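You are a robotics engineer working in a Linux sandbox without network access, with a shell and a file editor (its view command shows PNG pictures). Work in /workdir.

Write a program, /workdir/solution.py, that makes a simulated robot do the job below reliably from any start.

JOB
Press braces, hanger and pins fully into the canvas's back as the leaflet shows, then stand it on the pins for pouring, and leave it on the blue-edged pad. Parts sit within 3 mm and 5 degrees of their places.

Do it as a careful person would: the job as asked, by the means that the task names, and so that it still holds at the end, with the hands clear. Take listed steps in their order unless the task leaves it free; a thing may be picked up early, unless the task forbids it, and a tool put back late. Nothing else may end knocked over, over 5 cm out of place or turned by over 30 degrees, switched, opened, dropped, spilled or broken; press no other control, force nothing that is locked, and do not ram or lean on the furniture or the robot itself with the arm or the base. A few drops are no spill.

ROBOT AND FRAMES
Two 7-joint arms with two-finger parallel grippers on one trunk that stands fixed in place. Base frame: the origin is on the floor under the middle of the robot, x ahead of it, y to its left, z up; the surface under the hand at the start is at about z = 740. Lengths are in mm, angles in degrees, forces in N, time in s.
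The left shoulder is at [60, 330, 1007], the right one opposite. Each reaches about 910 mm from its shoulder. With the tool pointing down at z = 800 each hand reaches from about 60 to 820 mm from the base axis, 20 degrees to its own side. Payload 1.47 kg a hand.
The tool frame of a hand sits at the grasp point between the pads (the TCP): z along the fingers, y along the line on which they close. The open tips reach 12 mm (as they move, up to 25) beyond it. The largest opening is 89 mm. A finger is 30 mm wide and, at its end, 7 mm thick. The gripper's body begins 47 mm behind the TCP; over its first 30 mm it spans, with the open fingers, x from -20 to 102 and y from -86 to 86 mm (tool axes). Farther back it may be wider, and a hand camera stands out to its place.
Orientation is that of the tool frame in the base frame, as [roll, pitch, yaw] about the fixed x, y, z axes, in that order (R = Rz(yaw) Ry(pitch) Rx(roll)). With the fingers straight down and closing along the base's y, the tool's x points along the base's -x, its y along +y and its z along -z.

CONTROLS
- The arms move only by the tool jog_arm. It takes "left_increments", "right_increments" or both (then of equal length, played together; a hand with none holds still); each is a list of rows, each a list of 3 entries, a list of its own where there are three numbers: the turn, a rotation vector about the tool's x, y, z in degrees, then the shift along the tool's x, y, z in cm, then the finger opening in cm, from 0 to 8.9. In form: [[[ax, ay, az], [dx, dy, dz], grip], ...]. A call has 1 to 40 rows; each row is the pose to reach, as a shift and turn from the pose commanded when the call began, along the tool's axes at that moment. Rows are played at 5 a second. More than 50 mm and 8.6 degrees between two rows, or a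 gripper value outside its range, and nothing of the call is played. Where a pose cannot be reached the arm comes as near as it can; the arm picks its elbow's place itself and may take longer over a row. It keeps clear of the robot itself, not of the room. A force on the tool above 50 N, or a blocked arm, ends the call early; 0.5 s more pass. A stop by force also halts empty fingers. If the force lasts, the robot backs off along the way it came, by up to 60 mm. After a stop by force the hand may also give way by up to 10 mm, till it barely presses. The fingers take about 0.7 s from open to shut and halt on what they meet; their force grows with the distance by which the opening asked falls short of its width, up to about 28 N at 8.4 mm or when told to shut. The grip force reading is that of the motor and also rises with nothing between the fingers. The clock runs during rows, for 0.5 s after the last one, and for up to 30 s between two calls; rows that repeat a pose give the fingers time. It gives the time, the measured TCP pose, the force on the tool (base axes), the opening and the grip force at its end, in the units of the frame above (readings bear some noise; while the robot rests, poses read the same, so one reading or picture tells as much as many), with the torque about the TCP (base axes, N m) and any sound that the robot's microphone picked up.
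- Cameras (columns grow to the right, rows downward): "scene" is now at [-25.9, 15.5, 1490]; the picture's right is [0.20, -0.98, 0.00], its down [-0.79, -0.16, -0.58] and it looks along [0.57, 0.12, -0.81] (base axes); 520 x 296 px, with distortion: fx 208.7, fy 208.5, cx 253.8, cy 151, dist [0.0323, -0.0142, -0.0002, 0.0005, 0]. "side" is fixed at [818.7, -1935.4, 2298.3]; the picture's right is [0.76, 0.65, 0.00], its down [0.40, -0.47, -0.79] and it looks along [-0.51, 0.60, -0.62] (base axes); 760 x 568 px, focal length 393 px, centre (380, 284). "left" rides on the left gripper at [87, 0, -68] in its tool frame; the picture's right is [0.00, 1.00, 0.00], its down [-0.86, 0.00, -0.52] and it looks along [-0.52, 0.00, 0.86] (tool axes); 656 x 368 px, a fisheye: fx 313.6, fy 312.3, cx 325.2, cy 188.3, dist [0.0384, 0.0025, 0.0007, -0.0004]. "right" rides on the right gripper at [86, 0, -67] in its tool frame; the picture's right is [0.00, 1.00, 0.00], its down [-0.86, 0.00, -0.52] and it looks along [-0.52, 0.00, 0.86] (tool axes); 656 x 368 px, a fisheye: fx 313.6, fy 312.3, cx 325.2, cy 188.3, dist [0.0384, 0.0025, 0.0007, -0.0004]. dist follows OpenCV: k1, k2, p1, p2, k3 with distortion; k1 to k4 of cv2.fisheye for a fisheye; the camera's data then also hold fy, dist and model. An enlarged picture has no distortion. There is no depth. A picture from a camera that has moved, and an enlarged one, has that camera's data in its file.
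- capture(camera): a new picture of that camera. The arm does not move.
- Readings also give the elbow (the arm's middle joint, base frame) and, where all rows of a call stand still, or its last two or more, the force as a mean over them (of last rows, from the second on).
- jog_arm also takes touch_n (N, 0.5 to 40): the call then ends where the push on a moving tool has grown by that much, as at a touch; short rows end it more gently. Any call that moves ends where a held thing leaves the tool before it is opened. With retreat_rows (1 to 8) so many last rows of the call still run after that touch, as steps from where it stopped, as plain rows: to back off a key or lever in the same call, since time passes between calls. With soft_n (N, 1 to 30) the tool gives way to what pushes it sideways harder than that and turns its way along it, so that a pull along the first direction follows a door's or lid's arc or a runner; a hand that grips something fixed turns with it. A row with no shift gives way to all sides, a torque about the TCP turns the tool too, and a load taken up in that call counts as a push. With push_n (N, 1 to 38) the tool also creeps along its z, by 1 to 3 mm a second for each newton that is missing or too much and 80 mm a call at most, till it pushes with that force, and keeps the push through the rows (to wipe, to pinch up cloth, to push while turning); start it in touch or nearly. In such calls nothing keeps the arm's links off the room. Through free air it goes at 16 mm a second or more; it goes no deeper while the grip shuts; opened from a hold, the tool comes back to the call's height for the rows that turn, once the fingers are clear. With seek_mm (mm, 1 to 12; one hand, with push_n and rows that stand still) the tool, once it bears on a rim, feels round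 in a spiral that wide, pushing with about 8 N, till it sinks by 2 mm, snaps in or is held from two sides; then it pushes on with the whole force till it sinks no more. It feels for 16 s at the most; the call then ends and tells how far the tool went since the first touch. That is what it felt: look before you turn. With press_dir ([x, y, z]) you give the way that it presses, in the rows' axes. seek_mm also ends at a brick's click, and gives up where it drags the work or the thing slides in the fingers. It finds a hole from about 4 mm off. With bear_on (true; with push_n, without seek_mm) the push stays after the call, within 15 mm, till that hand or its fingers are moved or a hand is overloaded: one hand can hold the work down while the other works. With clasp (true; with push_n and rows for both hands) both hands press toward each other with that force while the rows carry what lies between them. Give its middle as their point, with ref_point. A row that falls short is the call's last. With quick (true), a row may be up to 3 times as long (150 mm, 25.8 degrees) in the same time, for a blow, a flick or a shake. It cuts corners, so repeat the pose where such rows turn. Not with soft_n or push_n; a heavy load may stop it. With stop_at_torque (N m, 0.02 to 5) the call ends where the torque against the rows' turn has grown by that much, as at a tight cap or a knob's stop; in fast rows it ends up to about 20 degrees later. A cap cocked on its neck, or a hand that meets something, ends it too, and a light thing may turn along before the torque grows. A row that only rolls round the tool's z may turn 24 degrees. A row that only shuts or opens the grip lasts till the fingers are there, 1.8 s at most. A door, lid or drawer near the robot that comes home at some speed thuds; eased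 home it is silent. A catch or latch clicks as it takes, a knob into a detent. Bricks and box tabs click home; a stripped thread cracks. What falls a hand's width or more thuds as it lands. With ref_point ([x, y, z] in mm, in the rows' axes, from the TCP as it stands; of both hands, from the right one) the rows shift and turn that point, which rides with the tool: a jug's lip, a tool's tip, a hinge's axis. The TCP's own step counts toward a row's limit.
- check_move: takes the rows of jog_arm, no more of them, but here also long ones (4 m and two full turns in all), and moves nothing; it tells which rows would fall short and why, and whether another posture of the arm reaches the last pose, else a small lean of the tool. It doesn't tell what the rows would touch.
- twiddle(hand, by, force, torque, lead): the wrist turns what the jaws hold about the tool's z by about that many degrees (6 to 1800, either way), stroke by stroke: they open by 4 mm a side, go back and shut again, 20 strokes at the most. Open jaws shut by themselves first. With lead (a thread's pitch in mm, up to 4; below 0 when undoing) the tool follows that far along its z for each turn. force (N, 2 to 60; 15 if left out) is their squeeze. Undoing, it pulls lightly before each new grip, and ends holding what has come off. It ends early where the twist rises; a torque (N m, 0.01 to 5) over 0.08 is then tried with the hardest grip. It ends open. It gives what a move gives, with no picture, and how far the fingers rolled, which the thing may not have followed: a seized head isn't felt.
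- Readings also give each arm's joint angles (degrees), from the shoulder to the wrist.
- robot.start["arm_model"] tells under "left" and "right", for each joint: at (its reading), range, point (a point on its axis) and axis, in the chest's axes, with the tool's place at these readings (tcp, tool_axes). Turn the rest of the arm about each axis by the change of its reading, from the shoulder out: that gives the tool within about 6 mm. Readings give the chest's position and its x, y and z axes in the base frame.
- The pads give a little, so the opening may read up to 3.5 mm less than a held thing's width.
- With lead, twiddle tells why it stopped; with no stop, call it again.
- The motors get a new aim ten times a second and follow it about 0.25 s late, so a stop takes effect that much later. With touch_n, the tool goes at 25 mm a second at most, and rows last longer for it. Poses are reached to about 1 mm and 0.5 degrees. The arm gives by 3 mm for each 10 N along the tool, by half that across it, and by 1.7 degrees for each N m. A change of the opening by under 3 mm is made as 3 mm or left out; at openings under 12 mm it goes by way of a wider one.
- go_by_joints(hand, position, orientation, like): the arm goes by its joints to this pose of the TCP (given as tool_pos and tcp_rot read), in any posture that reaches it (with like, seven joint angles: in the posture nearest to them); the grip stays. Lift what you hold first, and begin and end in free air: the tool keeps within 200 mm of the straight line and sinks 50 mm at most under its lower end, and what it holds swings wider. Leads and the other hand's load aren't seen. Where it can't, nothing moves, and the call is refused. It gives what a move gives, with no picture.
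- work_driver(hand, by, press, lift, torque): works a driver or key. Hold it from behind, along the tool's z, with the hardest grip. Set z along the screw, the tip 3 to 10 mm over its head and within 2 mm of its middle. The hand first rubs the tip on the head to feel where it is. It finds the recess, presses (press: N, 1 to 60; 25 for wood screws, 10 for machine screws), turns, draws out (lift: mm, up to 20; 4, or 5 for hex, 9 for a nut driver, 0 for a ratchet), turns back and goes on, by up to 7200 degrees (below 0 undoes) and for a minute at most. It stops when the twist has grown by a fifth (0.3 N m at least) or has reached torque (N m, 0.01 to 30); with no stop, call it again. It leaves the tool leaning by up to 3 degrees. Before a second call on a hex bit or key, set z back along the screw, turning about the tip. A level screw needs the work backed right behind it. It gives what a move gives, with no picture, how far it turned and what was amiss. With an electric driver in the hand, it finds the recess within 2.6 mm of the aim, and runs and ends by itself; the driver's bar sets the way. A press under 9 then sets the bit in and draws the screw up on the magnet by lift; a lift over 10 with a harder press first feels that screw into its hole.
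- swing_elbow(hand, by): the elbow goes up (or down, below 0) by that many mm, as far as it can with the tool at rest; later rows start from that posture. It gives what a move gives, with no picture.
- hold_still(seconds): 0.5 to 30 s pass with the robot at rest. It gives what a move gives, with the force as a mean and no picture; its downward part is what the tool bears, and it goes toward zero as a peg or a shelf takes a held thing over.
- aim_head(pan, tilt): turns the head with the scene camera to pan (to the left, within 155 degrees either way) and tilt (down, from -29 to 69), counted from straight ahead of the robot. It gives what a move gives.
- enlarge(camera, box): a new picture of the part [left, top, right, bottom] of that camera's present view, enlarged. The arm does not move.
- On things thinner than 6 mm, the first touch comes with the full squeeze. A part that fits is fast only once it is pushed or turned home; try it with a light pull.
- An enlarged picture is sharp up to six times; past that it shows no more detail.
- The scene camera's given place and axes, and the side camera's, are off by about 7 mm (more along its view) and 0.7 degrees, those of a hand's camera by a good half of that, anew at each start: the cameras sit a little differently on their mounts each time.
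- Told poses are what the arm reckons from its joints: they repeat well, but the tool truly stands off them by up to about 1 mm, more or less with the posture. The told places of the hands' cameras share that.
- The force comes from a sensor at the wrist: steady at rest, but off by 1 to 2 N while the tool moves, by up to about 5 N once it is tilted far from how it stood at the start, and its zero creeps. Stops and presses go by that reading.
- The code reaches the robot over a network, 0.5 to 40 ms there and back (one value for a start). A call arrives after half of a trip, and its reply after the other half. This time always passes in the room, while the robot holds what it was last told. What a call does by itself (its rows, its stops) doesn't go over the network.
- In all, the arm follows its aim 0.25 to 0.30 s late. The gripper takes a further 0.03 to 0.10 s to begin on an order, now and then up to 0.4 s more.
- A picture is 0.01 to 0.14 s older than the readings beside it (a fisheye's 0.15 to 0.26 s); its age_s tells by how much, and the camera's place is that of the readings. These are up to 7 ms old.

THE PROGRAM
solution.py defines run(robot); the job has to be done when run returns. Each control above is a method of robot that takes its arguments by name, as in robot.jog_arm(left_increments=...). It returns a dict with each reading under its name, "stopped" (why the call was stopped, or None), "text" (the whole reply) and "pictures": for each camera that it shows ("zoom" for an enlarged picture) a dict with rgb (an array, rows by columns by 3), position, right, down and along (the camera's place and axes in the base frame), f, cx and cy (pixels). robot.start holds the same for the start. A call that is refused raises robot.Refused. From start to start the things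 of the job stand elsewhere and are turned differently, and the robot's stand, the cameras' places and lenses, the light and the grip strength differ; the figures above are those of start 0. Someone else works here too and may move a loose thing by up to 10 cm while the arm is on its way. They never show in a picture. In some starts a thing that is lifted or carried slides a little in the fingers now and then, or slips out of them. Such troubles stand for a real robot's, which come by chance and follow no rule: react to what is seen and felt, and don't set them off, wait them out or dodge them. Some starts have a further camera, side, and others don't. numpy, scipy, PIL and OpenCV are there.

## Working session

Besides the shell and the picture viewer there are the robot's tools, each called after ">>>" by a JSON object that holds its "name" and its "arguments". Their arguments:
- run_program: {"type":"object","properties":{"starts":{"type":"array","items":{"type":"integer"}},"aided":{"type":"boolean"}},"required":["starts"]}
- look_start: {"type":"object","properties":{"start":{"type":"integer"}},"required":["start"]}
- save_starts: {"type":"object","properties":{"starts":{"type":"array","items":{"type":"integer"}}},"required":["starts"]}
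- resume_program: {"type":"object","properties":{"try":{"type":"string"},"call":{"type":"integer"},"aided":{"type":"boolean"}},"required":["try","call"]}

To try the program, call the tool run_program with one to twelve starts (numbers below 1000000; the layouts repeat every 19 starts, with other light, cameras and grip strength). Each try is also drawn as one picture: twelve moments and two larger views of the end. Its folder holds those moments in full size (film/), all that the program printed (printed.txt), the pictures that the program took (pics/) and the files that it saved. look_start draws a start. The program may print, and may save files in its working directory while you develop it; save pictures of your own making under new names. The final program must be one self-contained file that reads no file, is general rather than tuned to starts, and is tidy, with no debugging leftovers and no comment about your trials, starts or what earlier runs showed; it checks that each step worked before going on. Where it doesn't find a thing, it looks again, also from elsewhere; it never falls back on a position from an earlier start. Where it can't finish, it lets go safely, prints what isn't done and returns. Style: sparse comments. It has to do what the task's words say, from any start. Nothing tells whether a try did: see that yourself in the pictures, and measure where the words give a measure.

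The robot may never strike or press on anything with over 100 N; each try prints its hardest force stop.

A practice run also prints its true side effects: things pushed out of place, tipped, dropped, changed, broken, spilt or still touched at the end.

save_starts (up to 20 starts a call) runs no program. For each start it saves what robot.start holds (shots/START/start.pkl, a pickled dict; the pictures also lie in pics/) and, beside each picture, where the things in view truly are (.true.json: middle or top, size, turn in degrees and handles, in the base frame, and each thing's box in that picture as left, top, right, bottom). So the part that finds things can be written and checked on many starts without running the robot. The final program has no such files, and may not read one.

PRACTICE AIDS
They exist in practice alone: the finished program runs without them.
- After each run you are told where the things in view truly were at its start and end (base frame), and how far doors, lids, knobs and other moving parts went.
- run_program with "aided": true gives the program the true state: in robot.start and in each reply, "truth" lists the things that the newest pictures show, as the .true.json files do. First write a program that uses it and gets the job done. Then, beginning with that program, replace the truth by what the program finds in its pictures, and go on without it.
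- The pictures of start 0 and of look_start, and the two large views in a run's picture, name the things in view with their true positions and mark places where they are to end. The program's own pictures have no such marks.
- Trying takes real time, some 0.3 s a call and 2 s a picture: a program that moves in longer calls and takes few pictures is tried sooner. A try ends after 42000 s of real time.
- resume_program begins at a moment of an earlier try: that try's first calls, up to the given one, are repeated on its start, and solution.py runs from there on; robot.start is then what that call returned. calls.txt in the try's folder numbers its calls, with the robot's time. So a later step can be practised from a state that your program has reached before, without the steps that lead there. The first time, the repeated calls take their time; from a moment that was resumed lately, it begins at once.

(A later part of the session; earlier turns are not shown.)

```bash
cd /workdir && cat src/d_outline.py src/e_sight.py src/e_sight_pin.py
```

```text
def loop(corners, z=0.0):
    points = [(x, y, z) for x, y in corners]
    return list(zip(points, points[1:] + points[:1]))


def rectangle(a, b, z=0.0, x=0.0, y=0.0):
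    return loop([(x + a, y + b), (x - a, y + b), (x - a, y - b), (x + a, y - b)], z)


def corners(half):
    return np.array([(x, y, z) for x in (1, -1) for y in (1, -1) for z in (1, -1)]) * half


def along_edges(edges, step):
    """Points spread along the edges, and the edges' directions there."""
    points, directions = [], []
    for a, b in np.array(edges, float):
        n = max(1, round(norm(b - a) / step))
        points += [a + (b - a) * (k + 0.5) / n for k in range(n)]
        directions += [unit(b - a)] * n
    return np.array(points), np.array(directions)


def edge_field(pictures, grid, faint):
    """The direction of the edges in a plan view, as a vector of twice the angle and of a length up to one."""
    total, seen = 0, 0
    for picture in pictures:
        rgb, shown = picture.plan_view(grid)
        level = cv2.GaussianBlur(np.log(rgb + 12), (0, 0), 0.7)
        gx, gy = (cv2.Sobel(level, -1, dx, 1 - dx, scale=1 / 8) for dx in (1, 0))
        field = cv2.GaussianBlur(np.dstack([(gy * gy - gx * gx).sum(2), -2 * (gx * gy).sum(2)]), (0, 0), 0.6)
        shown = cv2.erode(shown.astype(np.uint8), np.ones((5, 5)))[..., None]
        total = total + shown * field / (np.linalg.norm(field, axis=2, keepdims=True) + 3 * faint ** 2)
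        seen = seen + shown
    return (total / np.maximum(seen, 1)).astype(np.float32)


def match(image, grid, template, yaws, count, apart):
    """The best places of a template, which is a function of the yaw, in a plan view: (score, pose), best first."""
    best, best_yaw = np.full(image.shape[:2], -9.0), np.zeros(image.shape[:2])
    for yaw in yaws:
        pattern = template(yaw).astype(np.float32)
        n = len(pattern) // 2
        score = cv2.matchTemplate(cv2.copyMakeBorder(image, n, n, n, n, cv2.BORDER_CONSTANT), pattern, cv2.TM_CCORR)
        best_yaw[score > best] = yaw
        best = np.maximum(best, score)
    found = []
    for _ in range(count):
        row, column = np.unravel_index(best.argmax(), best.shape)
        found.append((best[row, column], Pose(grid.at(column, row), grid.pose.R @ turn(Z, best_yaw[row, column]))))
        cv2.circle(best, (int(column), int(row)), int(apart / grid.step), -9.0, -1)
    return found


def search(pictures, grid, edges, yaws, count=1, apart=20.0, faint=0.03, absent=()):
    """Where a flat outline lies in the grid's plane; the absent edges count against a place."""
    points, directions = along_edges(list(edges) + list(absent), grid.step / 2)
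    present = len(along_edges(edges, grid.step / 2)[0])
    weights = np.where(np.arange(len(points)) < present, 1, -1)[:, None] / present
    n = int(np.linalg.norm(points[:, :2], axis=1).max() / grid.step) + 2

    def template(yaw):
        at = np.round(points @ turn(Z, yaw).T / grid.step).astype(int) + n
        angle = 2 * (np.arctan2(directions[:, 1], directions[:, 0]) + np.radians(yaw))
        pattern = np.zeros((2 * n + 1, 2 * n + 1, 2))
        np.add.at(pattern, (at[:, 1], at[:, 0]), np.stack([np.cos(angle), np.sin(angle)], 1) * weights)
        return pattern

    return match(edge_field(pictures, grid, faint), grid, template, yaws, count, apart)


def search_patch(image, grid, inside, around, radius, yaws, count=1, apart=20.0):
    """Where a plan view is higher inside a shape than around it; both are tests on x and y."""
    near = Grid(Pose(), radius, grid.step)

    def template(yaw):
        x, y, _ = np.moveaxis(near.points @ turn(Z, yaw), -1, 0)
        plus, minus = inside(x, y), around(x, y) & ~inside(x, y)
        return plus / plus.sum() - minus / minus.sum()

    return match(image.astype(np.float32), grid, template, yaws, count, apart)


def within(a, b):
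    return lambda x, y: (np.abs(x) < a) & (np.abs(y) < b)


def nudged(pose, by):
    """Shifted and turned in its own axes."""
    return pose @ Pose(by[:3], turned(by[3:]))


def edges_near(picture, points, directions, reach, faint):
    """For points on an outline: which are shown, the edge found near each, its normal, the scale and its strength."""
    uv = picture.project(points)
    tangent = picture.project(points + directions) - uv
    tangent /= np.linalg.norm(tangent, axis=1, keepdims=True) + 1e-9
    normal = tangent[:, ::-1] * (1, -1)
    scale = picture.f / np.linalg.norm(points - picture.camera.p, axis=1)
    span = max(2.5, reach * np.median(scale))
    offsets = np.arange(-np.ceil(2 * span) - 4, np.ceil(2 * span) + 5) / 2
    probes = uv[:, None] + offsets[:, None] * normal[:, None]
    shown = picture.shows(probes).all(1)
    level = sum(picture.sample(probes + s * tangent[:, None]) for s in (-2, -1, 0, 1, 2)) / 5
    level /= level.mean(1, keepdims=True) + 12
    slope = np.linalg.norm(level[:, 4:] + level[:, 3:-1] - level[:, 1:-3] - level[:, :-4], axis=2) / 3
    offsets = offsets[2:-2]
    left, middle, right = slope[:, :-2], slope[:, 1:-1], slope[:, 2:]
    worth = (middle >= left) * (middle > right) * np.sqrt(middle) * np.exp(-(offsets[1:-1] / span) ** 2)
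    pick = np.arange(len(uv)), worth.argmax(1)
    fine = 0.25 * (left - right)[pick] / np.minimum((left - 2 * middle + right)[pick], -1e-9)
    strength = (worth[pick] > 0) * middle[pick] ** 2 / (middle[pick] ** 2 + 3 * faint ** 2)
    return shown, uv + (offsets[1:-1][pick[1]] + np.clip(fine, -0.5, 0.5))[:, None] * normal, normal, scale, strength


LEVEL, FIXED = (20, 20, 0.01, 0.01, 0.01, 20), (0.01,) * 6


def fit_outline(pictures, pose, edges, reaches=(4, 2, 1), doubt=LEVEL, step=3.0, faint=0.02):
    """Moves an outline onto the pictures' edges, each way as freely as the doubt says.

    Tells the pose, and the share of the outline in view that lies on an edge.
    """
    points, directions = along_edges(edges, step)
    doubt, by, share = np.array(doubt, float), np.zeros(6), 0.0
    for reach in reaches:
        now = nudged(pose, by)
        found = [edges_near(p, now(points), directions @ now.R.T, reach, faint) for p in pictures]
        weight = np.concatenate([strength[shown] for shown, _, _, _, strength in found])
        if len(weight) < 8:
            return pose, 0.0

        def misses(by):
            at = nudged(pose, by)(points)
            return np.concatenate([(((p.project(at) - uv) * normal).sum(1) / scale)[shown]
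                                   for p, (shown, uv, normal, scale, _) in zip(pictures, found)])

        for _ in range(5):
            miss = misses(by)
            J = np.stack([misses(by + 0.01 * d) - miss for d in np.eye(6)], 1) / 0.01
            w = weight / (1 + (3 * miss / reach) ** 2) / reach ** 2
            by = by - np.linalg.solve(J.T * w @ J + np.diag(doubt ** -2), J.T * w @ miss + by / doubt ** 2)
        share = float(np.mean(weight * np.exp(-(1.5 * misses(by) / reach) ** 2)))
    return nudged(pose, by), share


def refit(pictures, pose, edges, shifts, *arguments):
    """The best of several fits, begun from the pose shifted in its own axes."""
    return max((fit_outline(pictures, pose @ Pose(shift), edges, *arguments) for shift in shifts), key=lambda fit: fit[1])


FRAME = rectangle(*CANVAS) + rectangle(*(CANVAS - BAR))
POCKETS = [edge for yaw, inner, end in ((0, 139.8, 153.8), (90, 101.7, 115.4), (180, 139.8, 153.8), (270, 101.7, 115.4))
           for edge in flat(0, 0, 0, yaw)(loop([(inner, 12.85), (end, 12.85), (end, -12.85), (inner, -12.85)])[:3])]
RINGS = np.vstack([PIN_HOLES, HANGER_HOLES])
PAD_EDGES = rectangle(*PAD) + rectangle(*(PAD - PAD_BORDER))

# The leaflet leans back from its foot; its largest black drawing is this far along and up the sheet.
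SHEET = Pose(R=turn(X, 62))
SHEET_HALF = np.array([210.0, 150.0])
DRAWING, DRAWING_HALF = np.array([123.5, 66.0, 0.0]), np.array([66.5, 52.0])


def brightness(rgb):
    return np.log(rgb.mean(-1) + 8)


def find_pad(picture):
    grid = Grid(flat(600, 50, TABLE, 0), (400, 500), 5)
    rgb, shown = picture.plan_view(grid)
    blue = np.log(rgb[..., 2] + 12) - np.log(rgb[..., 0] + 12)
    outer, inner = within(*PAD), within(*(PAD - PAD_BORDER))
    return search_patch(np.clip(blue - np.median(blue[shown]), 0, 0.5) * shown, grid,
                        lambda x, y: outer(x, y) & ~inner(x, y), within(*(PAD + 30)), 350, range(0, 180, 3))[0]


def find_leaflet(picture, pad):
    """The pose of the leaflet's foot, which stands behind the pad."""
    grid = Grid(flat(pad.p[0] + 215, pad.p[1], TABLE, -90) @ SHEET @ Pose((0, 70, 0)), (480, 160), 4)
    rgb, shown = picture.plan_view(grid)
    score, drawing = search_patch(-brightness(rgb), grid, within(*DRAWING_HALF), within(*(DRAWING_HALF + 16)), 90, [0])[0]
    middle = picture.on_level(picture.project(drawing.p), TABLE + SHEET(DRAWING)[2])
    edges = SHEET(rectangle(*SHEET_HALF, y=SHEET_HALF[1]) + 3 * rectangle(*DRAWING_HALF, 0, *DRAWING[:2]))
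    starts = [Pose(middle - turn(Z, yaw) @ SHEET(DRAWING), turn(Z, yaw)) for yaw in range(-110, -65, 5)]
    foot, _ = max((fit_outline([picture], s, edges, (14, 8, 5), step=10) for s in starts), key=lambda fit: fit[1])
    return foot if score > 0.5 else None


def find_ring(picture, place, reach):
    """Where in the picture the dark ring round a hole of the canvas is."""
    grid, spot = Grid(Pose(place), reach + 6.5, 0.25), Grid(Pose(), 6.5, 0.25)
    rgb, shown = picture.plan_view(grid)
    if shown.mean() < 0.5:
        return None
    radius, pixel = np.hypot(spot.x, spot.y), norm(place - picture.camera.p) / picture.f
    ring = np.where(radius < 3.55, np.clip(1.5 * pixel - 0.3, 0, 0.75), radius < 4.95)
    pattern = cv2.GaussianBlur(-ring.astype(np.float32), (0, 0), max(2, 3 * pixel))
    score = cv2.matchTemplate(np.ascontiguousarray(rgb[..., 0]), pattern, cv2.TM_CCOEFF_NORMED)
    row, column = np.unravel_index(score.argmax(), score.shape)
    inside = 0 < row < len(score) - 1 and 0 < column < len(score) - 1
    if score.max() < 0.6 or not inside or not shown[row:row + len(ring), column:column + len(ring)].all():
        return None
    lines = score[row, column - 1:column + 2], score[row - 1:row + 2, column]
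    fine = [0.5 * (a - c) / min(a - 2 * b + c, -1e-9) for a, b, c in lines]
    return picture.project(grid.at(*(spot.count + (column, row) + fine)))


def find_rings(picture, canvas, reach):
    found = [(picture, ring, find_ring(picture, canvas(ring), reach)) for ring in RINGS]
    return [f for f in found if f[2] is not None]


def fit_rings(sights, canvas):
    def misses(by):
        pose = canvas @ flat(by[0], by[1], 0, by[2])
        return np.concatenate([(p.on_level(uv, BACK) - pose(ring))[:2] for p, ring, uv in sights] + [by / (50, 50, 1)])

    by = least_squares(misses, np.zeros(3), loss='soft_l1', f_scale=0.4).x
    return canvas @ flat(by[0], by[1], 0, by[2])


def fit_camera(sights, canvas):
    """How a hand's camera sits off its told place, and where the canvas is, from rings seen from several sides."""
    def misses(by):
        pose = canvas @ flat(by[6], by[7], 0, by[8])
        for picture, _, _ in sights:
            picture.camera = nudged(picture.told, by[:6])
        return np.concatenate([(p.on_level(uv, BACK) - pose(ring))[:2] for p, ring, uv in sights] +
                              [by[:3] / 12, by[3:6] / 1.5])

    by = least_squares(misses, np.zeros(9), loss='soft_l1', f_scale=0.5).x
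    by = least_squares(misses, by, loss='cauchy', f_scale=0.7).x
    agreeing = (np.linalg.norm(misses(by)[:-6].reshape(-1, 2), axis=1) < 1.2).sum()
    return nudged(Pose(), by[:6]), canvas @ flat(by[6], by[7], 0, by[8]), agreeing


# A brace's frame: origin in the middle of its upper face, x along it.
Brace = namedtuple('Brace', 'name half seat')
LONG = Brace('long brace', np.array([153.5, 12.5, 5.0]), Pose())
SHORT = Brace('short brace', np.array([115.0, 12.5, 5.0]), flat(0, 0, 0, 90))


def brace_edges(brace):
    edges = rectangle(*brace.half[:2])
    return edges + 3 * edges[1::2]


def woodiness(rgb):
    return np.log(np.maximum(rgb[..., 0] - rgb[..., 2], 0) + 25)


def find_brace(picture, brace, grid):
    """The brace's pose, and how well the faintest of its sides and ends shows."""
    a, b, _ = brace.half
    rgb, shown = picture.plan_view(grid)
    table, yaws = np.median(woodiness(rgb)[shown]), np.arange(0, 180, 1.5)
    beyond = [((s * (a + 6), y, 0), (s * (a + 46), y, 0)) for s in (1, -1) for y in (b, -b)]
    found = search([picture], grid, brace_edges(brace), yaws, 4, 12, absent=beyond)
    found += search_patch((woodiness(rgb) - table) * shown, grid, within(a, b), within(a + 30, b + 8), a + 35, yaws, 3, 12)
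    fits = []
    for _, pose in found:
        pose, _ = fit_outline([picture], pose, brace_edges(brace), (8, 4, 2, 1), (8, 5, 10, 0.01, 0.01, 3))
        ends = [Grid(pose @ Pose((x, 0, 0)), (8, 8), 2) for x in (a - 12, 12 - a, a + 12, -a - 12)]
        level = [woodiness(picture.plan_view(g)[0]).mean() for g in ends]
        wooden = min(level[:2]) > table + 0.1 and min(np.subtract(level[:2], level[2:])) > -0.15
        fits.append((pose, wooden * min(fit_outline([picture], pose, [e], (1.2,), FIXED, 2)[1] for e in rectangle(a, b))))
    dbg(brace.name, [(round(s, 2), p.p.round().tolist()) for p, s in fits])  #DBG
    return max(fits, key=lambda fit: fit[1])


# The hanger's frame: origin in the middle of its back, x along it, y toward its teeth, z away from its prongs.
HANGER = np.array([24.5, 6.0, 8.0])
PRONG = 8.0
ON_SIDE = Pose(-Z * HANGER[1], turn(X, 90))
SIDE_EDGES = loop([(24.5, 0), (24.5, 8), (14.5, 8), (14.5, 1.5), (-14.5, 1.5), (-14.5, 8), (-24.5, 8), (-24.5, 0)])
PRONG_EDGES = [((x + side, 9.5, -6), (x + side, 14.5, -6)) for x in (19, -19) for side in (1.25, -1.25)]
NOT_HANGER = [((-13, 8, 0), (13, 8, 0))] + [((s * 27, y, 0), (s * 37, y, 0)) for s in (1, -1) for y in (0, 8)]
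BLOCK = np.array([55.0, 90.0, 10.0])


def find_hangers(pictures, area):
    """Likely places of the hanger lying on its side, as poses of the side that is up."""
    grid = Grid(area.pose.moved(Z * 2 * HANGER[1]), area.half, 1.0)
    found = [pose for p in pictures for _, pose in search([p], grid, SIDE_EDGES, range(0, 360, 6), 3, 25, absent=NOT_HANGER)]
    fits = [fit_outline(pictures, pose, SIDE_EDGES + PRONG_EDGES, (1.5, 1), (2, 2, 0.01, 0.01, 0.01, 4), 1.5) for pose in found]
    fits.sort(key=lambda fit: -fit[1])
    dbg('hangers', [(p.p.round().tolist(), round(s, 2)) for p, s in fits])  #DBG
    return [pose for k, (pose, _) in enumerate(fits) if all(norm(pose.p - p.p) > 15 for p, _ in fits[:k])]


def find_block(pictures, area):
    grid = Grid(area.pose.moved(Z * 2 * BLOCK[2]), area.half, 2.5)
    score, pose = search(pictures, grid, rectangle(*BLOCK[:2]), range(0, 180, 2))[0]
    return fit_outline(pictures, pose, rectangle(*BLOCK[:2]))[0] if score > 0.6 else None


# A pin's frame: origin under its flange, z toward its head. The profile gives radius and height.
PIN_PROFILE = np.array([(0, 0), (9.1, 0), (9.1, 3.05), (5.95, 5.85), (6.4, 21.8), (10.8, 26.8), (11.2, 31.0),
                        (10.5, 31.75), (0, 31.75)])
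PIN_HEIGHT, NEEDLE = 31.75, 11.2


def redness(rgb):
    red = (rgb[..., 0] - 2 * rgb[..., 1] + rgb[..., 2]) / (rgb[..., 0] + rgb[..., 1] + 25)
    return red - np.median(red[red < 0.2])


def off_pin(points):
    """How far points in a pin's frame lie outside its body."""
    q = np.stack([np.hypot(points[..., 0], points[..., 1]), points[..., 2]], -1)[..., None, :]
    a, step = PIN_PROFILE[:-1], np.diff(PIN_PROFILE, axis=0)
    share = np.clip(((q - a) * step).sum(-1) / (step ** 2).sum(1), 0, 1)
    distance = np.linalg.norm(q - a - share[..., None] * step, axis=-1).min(-1)
    inside = q[..., 0, 0] < np.interp(q[..., 0, 1], PIN_PROFILE[1:-1, 1], PIN_PROFILE[1:-1, 0], left=-1, right=-1)
    return np.where(inside, -distance, distance)


@lru_cache(maxsize=8)
def red_rims(picture):
    red = cv2.GaussianBlur(redness(picture.rgb), (0, 0), 1.0) > 0.11
    return cv2.findContours(red.astype(np.uint8), cv2.RETR_EXTERNAL, cv2.CHAIN_APPROX_NONE)[0]


def red_rays(picture, place, radius, count):
    """Lines of sight along the rims of red things near a place."""
    scale = picture.f / norm(place - picture.camera.p)
    rims = [r[:, 0] for r in red_rims(picture) if len(r) > 25 * scale]
    if not rims:
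        return np.zeros((0, 3))
    uv = np.vstack(rims).astype(float)
    tangent = np.vstack([np.roll(r, -3, 0) - np.roll(r, 3, 0) for r in rims]) + 1e-6
    keep = np.flatnonzero(np.linalg.norm(uv - picture.project(place), axis=1) < radius * scale)
    if not len(keep):
        return np.zeros((0, 3))
    keep = keep[::-(-len(keep) // count)]
    uv, tangent = uv[keep], tangent[keep]
    outward = tangent[:, ::-1] * (-1, 1) / np.linalg.norm(tangent, axis=1, keepdims=True)
    span = np.clip(0.6 * scale, 2.5, 4)
    offsets = np.linspace(-span, span, 17)
    probes = uv[:, None] + offsets[:, None] * outward[:, None]
    rgb = picture.sample(probes)
    contrast = rgb[:, :1] - rgb[:, -1:]
    share = np.clip(((rgb - rgb[:, -1:]) * contrast).sum(2) / ((contrast ** 2).sum(2) + 1e-6), 0, 1)
    rays = picture.rays(uv + (span * 17 / 16 * (2 * share.mean(1) - 1))[:, None] * outward)[picture.shows(probes).all(1)]
    return rays / np.linalg.norm(rays, axis=1, keepdims=True)


def pin_misses(pin, eyes, rays):
    """By how much each line of sight misses the pin's rim."""
    eyes, rays = pin.inv()(eyes), rays @ pin.R
    depth = ((Z * PIN_HEIGHT / 2 - eyes) * rays).sum(1)
    for span in (20, 2.5, 0.3):
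        depths = depth[:, None] + np.linspace(-span, span, 17)
        off = off_pin(eyes[:, None] + depths[..., None] * rays[:, None])
        depth = depths[np.arange(len(rays)), off.argmin(1)]
    return off.min(1), eyes + depth[:, None] * rays


def fit_pin(pictures, start, doubt, count=130):
    """Fits a pin to the red rims in the pictures; tells its pose, and the share of those rims that it explains."""
    rays = [red_rays(p, pin_middle(start), 28, count) for p in pictures]
    eyes = np.vstack([np.tile(p.camera.p, (len(r), 1)) for p, r in zip(pictures, rays)])
    rays, doubt, by = np.vstack(rays), np.array(doubt, float), np.zeros(6)
    if len(rays) < 15:
        return start, 0.0

    def pose(by):
        return nudged(Pose(pin_middle(start), start.R), by) @ Pose(-Z * PIN_HEIGHT / 2)

    for reach in (6, 5, 4, 3, 2, 1.5, 1, 1, 0.7, 0.7, 0.5, 0.5):
        miss, touch = pin_misses(pose(by), eyes, rays)
        touch = pose(by)(touch)
        J = (off_pin(np.array([pose(by + 0.05 * d).inv()(touch) for d in np.eye(6)])) - miss).T / 0.05
        w = 1 / (1 + (miss / reach) ** 2) ** 2 / reach ** 2
        by = by - np.linalg.solve(J.T * w @ J + np.diag(doubt ** -2), J.T * w @ miss + by / doubt ** 2)
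    miss = pin_misses(pose(by), eyes, rays)[0]
    return pose(by), float(np.mean(np.exp(-(miss / 0.8) ** 2) - (miss < -1.5)))


def lying_pin(middle, yaw, tilt=86.0):
    """A pin with its head toward the yaw."""
    return Pose(middle, turn(Z, yaw) @ turn(Y, tilt)) @ Pose(-Z * PIN_HEIGHT / 2)


def pin_middle(pin):
    return pin(Z * PIN_HEIGHT / 2)


def find_pins(pictures, area):
    """The pins that lie or stand in an area, which has to be in at least two of the pictures."""
    grid = Grid(area.pose.moved(Z * 11), area.half, 2.0)
    spots = []
    for picture in pictures:
        rgb, shown = picture.plan_view(grid)
        red = np.clip(redness(rgb) / 0.3, 0, 1) * shown
        found = search_patch(red, grid, within(15, 7), within(20, 14), 26, range(0, 180, 15), 7, 17)
        spots += [(score, pose, picture) for score, pose in found if score > 0.35]
    pins = []
    for _, pose, picture in sorted(spots, key=lambda spot: -spot[0]):
        uv = picture.project(pose.p)
        if any(norm(picture.project(pin_middle(pin)) - uv) < 13 * picture.f / norm(pose.p - picture.camera.p) for pin in pins):
            continue
        starts = [lying_pin(picture.on_level(uv, TABLE + z), pose.yaw + a, tilt)
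                  for z, tilt in ((11, 86), (22, 100)) for a in (0, 180)]
        starts.append(lying_pin(picture.on_level(uv, TABLE + 38), 0, 0))
        pin, share = max((fit_pin(pictures, s, (10, 10, 10, 25, 25, 0.01), count=50) for s in starts), key=lambda fit: fit[1])
        dbg('pin', pin_middle(pin), bearing(pin.R[:, 2]), np.degrees(np.arccos(pin.R[2, 2])), share)  #DBG
        if share > 0.25 and all(norm(pin_middle(pin) - pin_middle(p)) > 13 for p in pins):
            pins.append(pin)
    return pins
```

```bash
cd /workdir && cat src/f_bench.py src/g_canvas.py src/g_press.py
```

```text
class Bench:
    """The hands, and what is known of the things on the table."""

    def __init__(self, robot):
        self.robot, self.things = robot, {}
        readings = dict(robot.start)
        self.left, self.right = (Hand(robot, side, self.things, readings) for side in ('left', 'right'))
        self.pad = self.canvas = None
        self.scene_error = np.zeros(3)
        self.fitted, self.pins = {}, []

    def other(self, hand):
        return self.right if hand is self.left else self.left

    def use(self, hand):
        """Takes the other hand out of the way."""
        self.other(hand).park()
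        return hand

    def put_canvas(self, pose):
        self.canvas = pose
        self.things['canvas'] = Box(pose @ Pose((0, 0, -THICK / 2)), np.append(CANVAS, THICK / 2))
        for name, box in self.fitted.items():
            self.things[name] = Box(pose @ box.pose, box.half)

    def put_fitted(self, name, pose, half):
        self.fitted[name] = Box(pose, np.array(half))
        self.put_canvas(self.canvas)

    def scene_pictures(self):
        """Pictures from the head with the arms out of the way, first as it stands and then turned about."""
        self.left.park()
        self.right.park()
        self.left.wait()
        for pan in (None, 0, 25, -25):
            if pan is not None:
                self.robot.aim_head(pan=pan, tilt=50)
                self.left.wait()
            picture = Picture(self.robot.enlarge(camera='scene', box=[120, 45, 390, 199])['pictures']['zoom'])
            picture.camera = picture.camera.moved(-self.scene_error)
            yield picture

    def spot_canvas(self, picture):
        score, pose = search([picture], Grid(flat(600, 50, BACK, 0), (420, 520), 4), FRAME, range(0, 180, 2))[0]
        return fit_outline([picture], pose, FRAME, (8, 4), step=8)[0] if score > 0.5 else None

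    def survey(self):
        for picture in self.scene_pictures():
            score, pad = find_pad(picture)
            canvas, leaflet = self.spot_canvas(picture), find_leaflet(picture, pad)
            dbg('pad', score, pad, 'canvas', canvas, 'leaflet', leaflet)  #DBG
            if score > 0.08 and canvas and leaflet:
                break
        else:
            raise Trouble('the pad, the canvas and the leaflet were not all found')
        self.pad = fit_outline([picture], pad, PAD_EDGES, (10, 5), step=10)[0]
        self.put_leaflet(leaflet)
        self.put_canvas(canvas)
        pictures = self.calibrate(self.left)
        if norm(canvas.p - self.canvas.p) < 45:
            self.scene_error = canvas.p - self.canvas.p
        self.put_leaflet(leaflet.moved(-self.scene_error))
        self.pad = fit_outline(pictures, self.pad.moved(-self.scene_error), PAD_EDGES, (14, 7, 3), step=10)[0]
        self.pad = flat(*self.pad.p, wrap(self.pad.yaw, 180))

    def put_leaflet(self, foot):
        self.things['leaflet'] = Box(foot @ SHEET @ Pose((0, SHEET_HALF[1], -20)), np.append(SHEET_HALF + 8, 28))

    def see_canvas(self, hand):
        """Finds the canvas, which lies on its face, from above."""
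        self.use(hand)
        for attempt in range(3):
            hand.visit(self.canvas.p, 400, off=2)
            hand.clear_view()
            picture = hand.look(self.canvas(corners(np.append(CANVAS, 0))), 25 + 80 * attempt)
            score, pose = search([picture], Grid(Pose(self.canvas.p), 360, 3), FRAME, range(0, 180, 2))[0]
            pose, _ = fit_outline([picture], pose, FRAME, (6, 3), step=6)
            ways = [(p, find_rings(picture, p, 7)) for p in (pose, pose @ flat(0, 0, 0, 180))]
            pose, sights = max(ways, key=lambda w: len(w[1]) + 0.5 * w[0].R[:, 0] @ self.canvas.R[:, 0])
            dbg('canvas', score, pose, [len(w[1]) for w in ways])  #DBG
            if score > 0.45:
                self.put_canvas(fit_rings(sights, pose) if len(sights) > 1 else pose)
                dbg('   ->', self.canvas, true(self.robot, 'pouring canvas'))  #DBG
                if len(ways[0][1]) != len(ways[1][1]) or 'hanger' in self.fitted:
                    return picture
            else:
                self.put_canvas(next(filter(None, map(self.spot_canvas, self.scene_pictures())), self.canvas))
        raise Trouble('the canvas was not found')

    def check_canvas(self, picture):
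        """Corrects the canvas's place from a close picture; tells whether it was there."""
        for name in self.fitted:
            if 'brace' not in name:
                picture.hide(self.things[name].pose(corners(self.things[name].half + 3)))
        shifts = [(x, y, 0) for x in (0, -4, 4) for y in (0, -4, 4)]
        pose, share = refit([picture], self.canvas, FRAME + 3 * POCKETS, shifts, (3, 1.5, 1), (4, 4, 0.01, 0.01, 0.01, 1.5), 2.5)
        dbg('check canvas', pose, share)  #DBG
        if share > 0.5:
            self.put_canvas(pose)
        return share > 0.5

    def check_holes(self, picture, holes):
        """Corrects the canvas's place so that these holes lie where a close picture shows them."""
        if not self.check_canvas(picture):
            return False
        found = [(hole, find_ring(picture, self.canvas(hole), 4)) for hole in holes]
        shifts = [picture.on_level(uv, BACK) - self.canvas(hole) for hole, uv in found if uv is not None]
        dbg('holes', shifts)  #DBG
        if shifts:
            self.put_canvas(self.canvas.moved(np.mean(shifts, 0)))
        return bool(shifts)

    def calibrate(self, hand):
        """Learns the camera's seat on the hand from the canvas's rings."""
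        for _ in range(3):
            pictures = [self.see_canvas(hand)]
            sights, canvas = find_rings(pictures[0], self.canvas, 7), self.canvas
            near = min(canvas(PIN_HOLES), key=lambda p: abs(norm(p - hand.shoulder) - 560))
            for target, distance, azimuth, slant, margin in (
                    (canvas.p, 330, 80, 0, 220), (near, 170, 80, 0, 25), (near, 170, 0, 30, 25),
                    (near, 170, -80, 0, 25), (canvas.p, 330, -80, 0, 220), (canvas.p, 330, 0, 30, 220)):
                options = [(a, s) for a in (1, 0.75, 0.5, 0.25) for s in (0, 15, 30)]
                hand.begin([[hand.viewpoint(target, distance, bearing(target - hand.shoulder) + a * azimuth, slant + s, 5)]
                            for a, s in options], [3 - 3 * a + s / 15 for a, s in options], fingers=True)
                pictures.append(hand.look(target, margin))
                sights += find_rings(pictures[-1], canvas, 13)
                hand.correction, canvas, agreeing = fit_camera(sights, canvas)
            dbg('calibration', len(sights), hand.correction, canvas, agreeing)  #DBG
            if agreeing >= max(15, 0.8 * len(sights)):
                self.put_canvas(canvas)
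                return pictures
            hand.correction = Pose()
        raise Trouble('the %s camera could not be measured' % hand.side)

    def scan(self, hand, area):
        """Pictures from above that show each place of an area of the table twice."""
        self.use(hand)
        a, b = area.half
        pictures = []
        for x, distance, half in ((-0.46 * a, 320, 0.63 * a), (0.46 * a, 320, 0.63 * a), (0, 430, a)):
            hand.visit(area.pose((x, 0, 0)), distance, off=2)
            hand.clear_view()
            pictures.append(hand.look(area.pose((x, 0, 0) + corners((half, b, 0)))))
        return pictures

    def areas(self, side):
        """Where to look for things that belong to one side of the pad: there first, then everywhere else."""
        for y, b in ((340 * side, 200), (0, 250), (600 * side, 150), (-340 * side, 200)):
            middle = self.pad @ Pose((10, y, 0))
            if abs(middle.p[1]) < 800:
                yield self.left if middle.p[1] > 100 else self.right, Box(middle, (270, b))

    def see_brace(self, brace):
        self.things.pop(brace.name, None)
        for hand, area in self.areas(1):
            for shift, distance in ((0, 440), (-100, 380), (100, 380)):
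                self.use(hand).visit(area.pose((shift, 0, 0)), distance, off=2)
                hand.clear_view()
                picture = hand.look(area.pose(corners((*area.half, 0))))
                pose, share = find_brace(picture, brace, Grid(area.pose.moved(25 * Z), area.half, 2))
                if share > 0.65:
                    dbg('   ->', pose, true(self.robot, brace.name))  #DBG
                    self.things[brace.name] = Box(pose @ Pose(-Z * brace.half[2]), brace.half)
                    self.things.setdefault('rest of ' + brace.name, Box(flat(*pose.p[:2], TABLE + 9, pose.yaw), (112, 28, 9)))
                    return pose
        raise Trouble('the %s was not found' % brace.name)

    def see_small_parts(self):
        """Looks over one area after another, notes the loose pins and their block, and yields the pictures."""
        self.put_pins([])
        for k, (hand, area) in enumerate(self.areas(-1)):
            pictures = self.scan(hand, area)
            block = find_block(pictures, area) if k == 0 else None
            if block:
                self.things['block'] = Box(block @ Pose(-Z * BLOCK[2]), BLOCK)
            known = [pin_middle(p) for p in self.pins] + list(self.canvas(PIN_HOLES + Z * PIN_HEIGHT / 2))
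            found = [p for p in find_pins(pictures, area) if np.linalg.norm(known - pin_middle(p), axis=1).min() > 13]
            self.put_pins(self.pins + found)
            yield hand, area, pictures

    def put_pins(self, pins):
        self.pins = pins
        for name in [name for name in self.things if name.startswith('loose pin')]:
            del self.things[name]
        for k, pin in enumerate(pins):
            self.things['loose pin %d' % k] = Box(Pose(pin_middle(pin), pin.R), (9.5, 9.5, PIN_HEIGHT / 2))

    def boxes(self, but=()):
        return [box for name, box in self.things.items() if name not in but]


def pinch(place, R, gap, depth):
    """The tool pose whose fingertips, at that gap, reach by depth past a place between them."""
    return Pose(place + R[:, 2] * (depth - tip(gap)), R)


def bar_grip(bar, offset, azimuth, lean=0.0):
    """A grip from above across one of the canvas's four bars, in the canvas's frame."""
    place = (offset, CANVAS[1 - bar % 2] - BAR / 2, 3.5 - THICK + 15 * np.sin(np.radians(abs(lean))))
    return flat(0, 0, 0, 90 * bar) @ pinch(np.array(place), tool_axes(azimuth, lean), BAR, 0)


def take_bar(bench, hand, grip):
    """Grips the canvas, starting from above the grip."""
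    hand.grip(BAR + 18)
    picture = hand.look(bench.canvas(grip.p - grip.R[:, 2] * -15), 110)
    canvas, share = fit_outline([picture], bench.canvas, FRAME + POCKETS, (5, 2.5), (4, 4, 0.01, 0.01, 0.01, 1))
    dbg('take_bar', canvas, share)  #DBG
    if share < 0.4 or canvas.apart(bench.canvas)[0] > 5:
        raise Trouble('the canvas is not where it was')
    pose = bench.canvas @ grip
    hand.go(pose.moved(20 * Z))
    if hand.feel(pose) > 3:
        raise Trouble('the fingers met something over the canvas')
    if abs(hand.grip(0) - BAR) > 3:
        raise Trouble('the canvas was missed')


def clear_place(bench, yaw, cost):
    """The cheapest place on the pad for the canvas at that yaw that keeps well clear of other things."""
    rim = along_edges(rectangle(*CANVAS, -8), 15)[0]
    boxes = bench.boxes(but=['canvas', *bench.fitted])
    nearest = np.abs(PIN_HOLES @ turn(Z, yaw)[0]).max() + 5 - PAD[0]

    def badness(pose):
        room = min(box_distance(box, pose(rim)).min() for box in boxes)
        return max(0, 40 - room) + 10 * max(0, 18 - room) + cost(pose)

    return min((bench.pad @ flat(x, y, THICK, yaw) for x in np.arange(nearest, 1, 10) for y in range(-100, 61, 10)), key=badness)


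def work_place(bench, yaw):
    def cost(pose):
        far = np.linalg.norm((pose(PIN_HOLES) - bench.right.shoulder)[:, :2], axis=1).max()
        return max(0, far - 800) / 4 + abs(pose.p[0] - 520) / 20 + abs(pose.p[1] - bench.pad.p[1]) / 20

    return clear_place(bench, yaw, cost)


def carry_canvas(bench, goal):
    """Lifts the canvas by a bar and lays it at the goal; tells whether a hand could do that in one go."""
    start, lift = bench.canvas, 38 * Z
    swing = np.append(bench.pad((-70, 0, 0))[0], goal.p[1:]) + lift
    twist = wrap(goal.yaw - start.yaw)
    paths = []
    for angle in [twist] + [twist - np.sign(twist) * 360] * (abs(twist) > 150):
        turning = [flat(*swing, start.yaw + a) for a in np.linspace(0, angle, 7)] if abs(angle) > 12 else []
        paths.append([start.moved(60 * Z), start, start.moved(lift), *turning, goal.moved(lift), goal])
    grips = [(bar_grip(bar, s * offset, azimuth, lean), bar % 2 + offset / 50 + abs(lean) / 8)
             for bar in range(4) for offset in ((46, 85), (34, 65))[bar % 2] for s in (1, -1)
             for azimuth in (0, 180) for lean in (0, 15, -15)]
    boxes = bench.boxes(but=['canvas'])
    options = [(path, grip, cost) for path in paths for grip, cost in grips
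               if finger_room([start @ grip, goal @ grip], BAR + 18, boxes).min() > 2]
    for hand in (bench.left, bench.right):
        found = hand.plan([[pose @ grip for pose in path] for path, grip, _ in options], [o[2] for o in options],
                          BAR + 18, skip=['canvas', *bench.fitted])
        if found:
            break
    else:
        return False
    path, grip, _ = options[found[0]]
    bench.use(hand).travel(path[0] @ grip, found[1])
    take_bar(bench, hand, grip)
    hand.go(*[pose @ grip for pose in path[2:-1]], (goal @ grip).moved(8 * Z), speed=100, spin=25)
    hand.feel(goal @ grip, 8)
    bench.put_canvas(goal)
    hand.grip(BAR + 18)
    hand.go(hand.pose.moved(60 * Z))
    return True


def lay_out_canvas(bench, yaw=90):
    """Brings the canvas to where both hands reach it, lying across in front of the robot."""
    goal = work_place(bench, yaw)
    for _ in range(4):
        bench.see_canvas(bench.left)
        length, angle = bench.canvas.apart(goal)
        dbg('lay out', goal, length, angle)  #DBG
        if length < 12 and angle < 4:
            return
        stops = sorted((work_place(bench, yaw + a) for a in (90, -90)), key=lambda stop: bench.canvas.apart(stop)[1])
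        if not any(carry_canvas(bench, stop) for stop in [goal] + stops):
            break
    raise Trouble('the canvas could not be laid out')


def lowest_finger(pose, gap):
    balls = finger_balls(gap)
    return (pose(balls[:, :3])[:, 2] - balls[:, 3]).min()


def cramped(bench, pose, gap, name):
    """The cost of bringing the open fingers down to a pose round the named thing; high where they would touch."""
    room = finger_room([pose.moved(z * Z) for z in (0, 8, 18)], gap, bench.boxes(but=[name])).min()
    return max(0, 6 - room) / 2 if room > 1 and lowest_finger(pose, gap) > TABLE + 0.5 else 99


def put_aside(bench, hand, middle, underside):
    """Lays a small thing, with its middle at that point of the tool, on a free spot that is easy to reach."""
    spots = bench.pad([(x, y, 0) for x in range(-150, 121, 15) for y in range(-440, 100, 15)])
    room = np.min([box_distance(box, spots + 10 * Z) for box in bench.boxes()], 0)
    cost = np.maximum(0, 75 - room) / 8 + np.abs(np.linalg.norm((spots - bench.right.shoulder)[:, :2], axis=1) - 470) / 60
    options = [(k, a) for k in np.argsort(cost)[:36:6] for a in (0, 50, -50, 100, -100)]
    turns = [turn(Z, a) @ hand.pose.R for _, a in options]
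    poses = [Pose(spots[k] - underside * Z - R @ middle, R) for (k, _), R in zip(options, turns)]
    pose = poses[hand.begin([[p.moved(50 * Z), p] for p in poses], [cost[k] + abs(a) / 100 for k, a in options])]
    hand.go(pose.moved(12 * Z))
    hand.feel(pose.moved(0.5 * Z), 3)
    hand.grip(min(OPEN, hand.gap + 12), slowly=True)
    hand.go(hand.pose.moved(50 * Z), speed=80)


def fingertips_at(place, azimuth, lean):
    """The pose of a shut hand that bears on a place from above."""
    return Pose(place, tool_axes(azimuth, lean)) @ Pose((13 * np.sign(lean), 0, -tip(0) - 2 * np.tan(np.radians(abs(lean)))))


def bring_fingertips(bench, place, skip):
    """Brings a shut hand over a place, as upright as can be; tells the hand, its azimuth and its lean."""
    for leans in ((0,), (5, 10), (16, 24)):
        options = [(a, lean) for lean in leans for a in (0, -40, 40, -80, 80)]
        for hand in sorted((bench.left, bench.right), key=lambda h: norm(h.pose.p - place) + 2 * norm(h.shoulder - place)):
            out = bearing(place - hand.shoulder)
            poses = [fingertips_at(place, out + a, lean) for a, lean in options]
            found = hand.plan([[pose.moved(40 * Z), pose.moved(-12 * Z)] for pose in poses],
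                              [lean / 4 + abs(a) / 200 for a, lean in options], 0, skip)
            if found:
                bench.use(hand).travel(poses[found[0]].moved(40 * Z), found[1])
                return hand, out + options[found[0]][0], options[found[0]][1]
    raise Trouble('no hand reaches the place to press')


def press(bench, spot, name):
    """Presses on a spot, given in the canvas's frame, ever harder; tells whether it snapped, and how proud it stands."""
    for attempt in range(3):
        if attempt:
            bench.see_canvas(hand)
        hand, azimuth, lean = bring_fingertips(bench, bench.canvas(spot), ['canvas', name])
        hand.grip(0)
        if bench.check_canvas(hand.look(bench.canvas(spot), 130)):
            break
    pose, snaps = fingertips_at(bench.canvas(spot), azimuth, lean), hand.snaps
    hand.go(pose.moved(15 * Z))
    if not hand.move(pose.moved(-5 * Z), speed=20, touch_n=4):
        hand.go(pose.moved(40 * Z))
        return False, -5.0
    dbg('press', hand.side, lean, name, spot, hand.pose.p[2] - pose.p[2])  #DBG
    for force in (12, 22, 30, 38, 38):
        if hand.snaps == snaps:
            hand.push(force, [hand.pose] * 10, soft_n=1)
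            dbg('   ', force, hand.force, hand.pose.p - pose.p, hand.snaps - snaps)  #DBG
    proud = hand.pose.p[2] - pose.p[2]
    hand.ease_off()
    hand.go(pose.moved(40 * Z))
    return hand.snaps > snaps, proud


def wiggle(hand, part, force, radius, twist=0.0):
    """Bears down lightly while the held part goes round a widening spiral, so that it drops into its seat."""
    here = hand.pose
    angles, radii = 0.8 * np.arange(39), np.linspace(0.3, 1, 39)
    hand.push(force, [here.swung(turn(Z, twist * r * np.sin(1.7 * a)), part).moved(radius * r * heading(np.degrees(a)))
                      for a, r in zip(angles, radii)] + [here])
```

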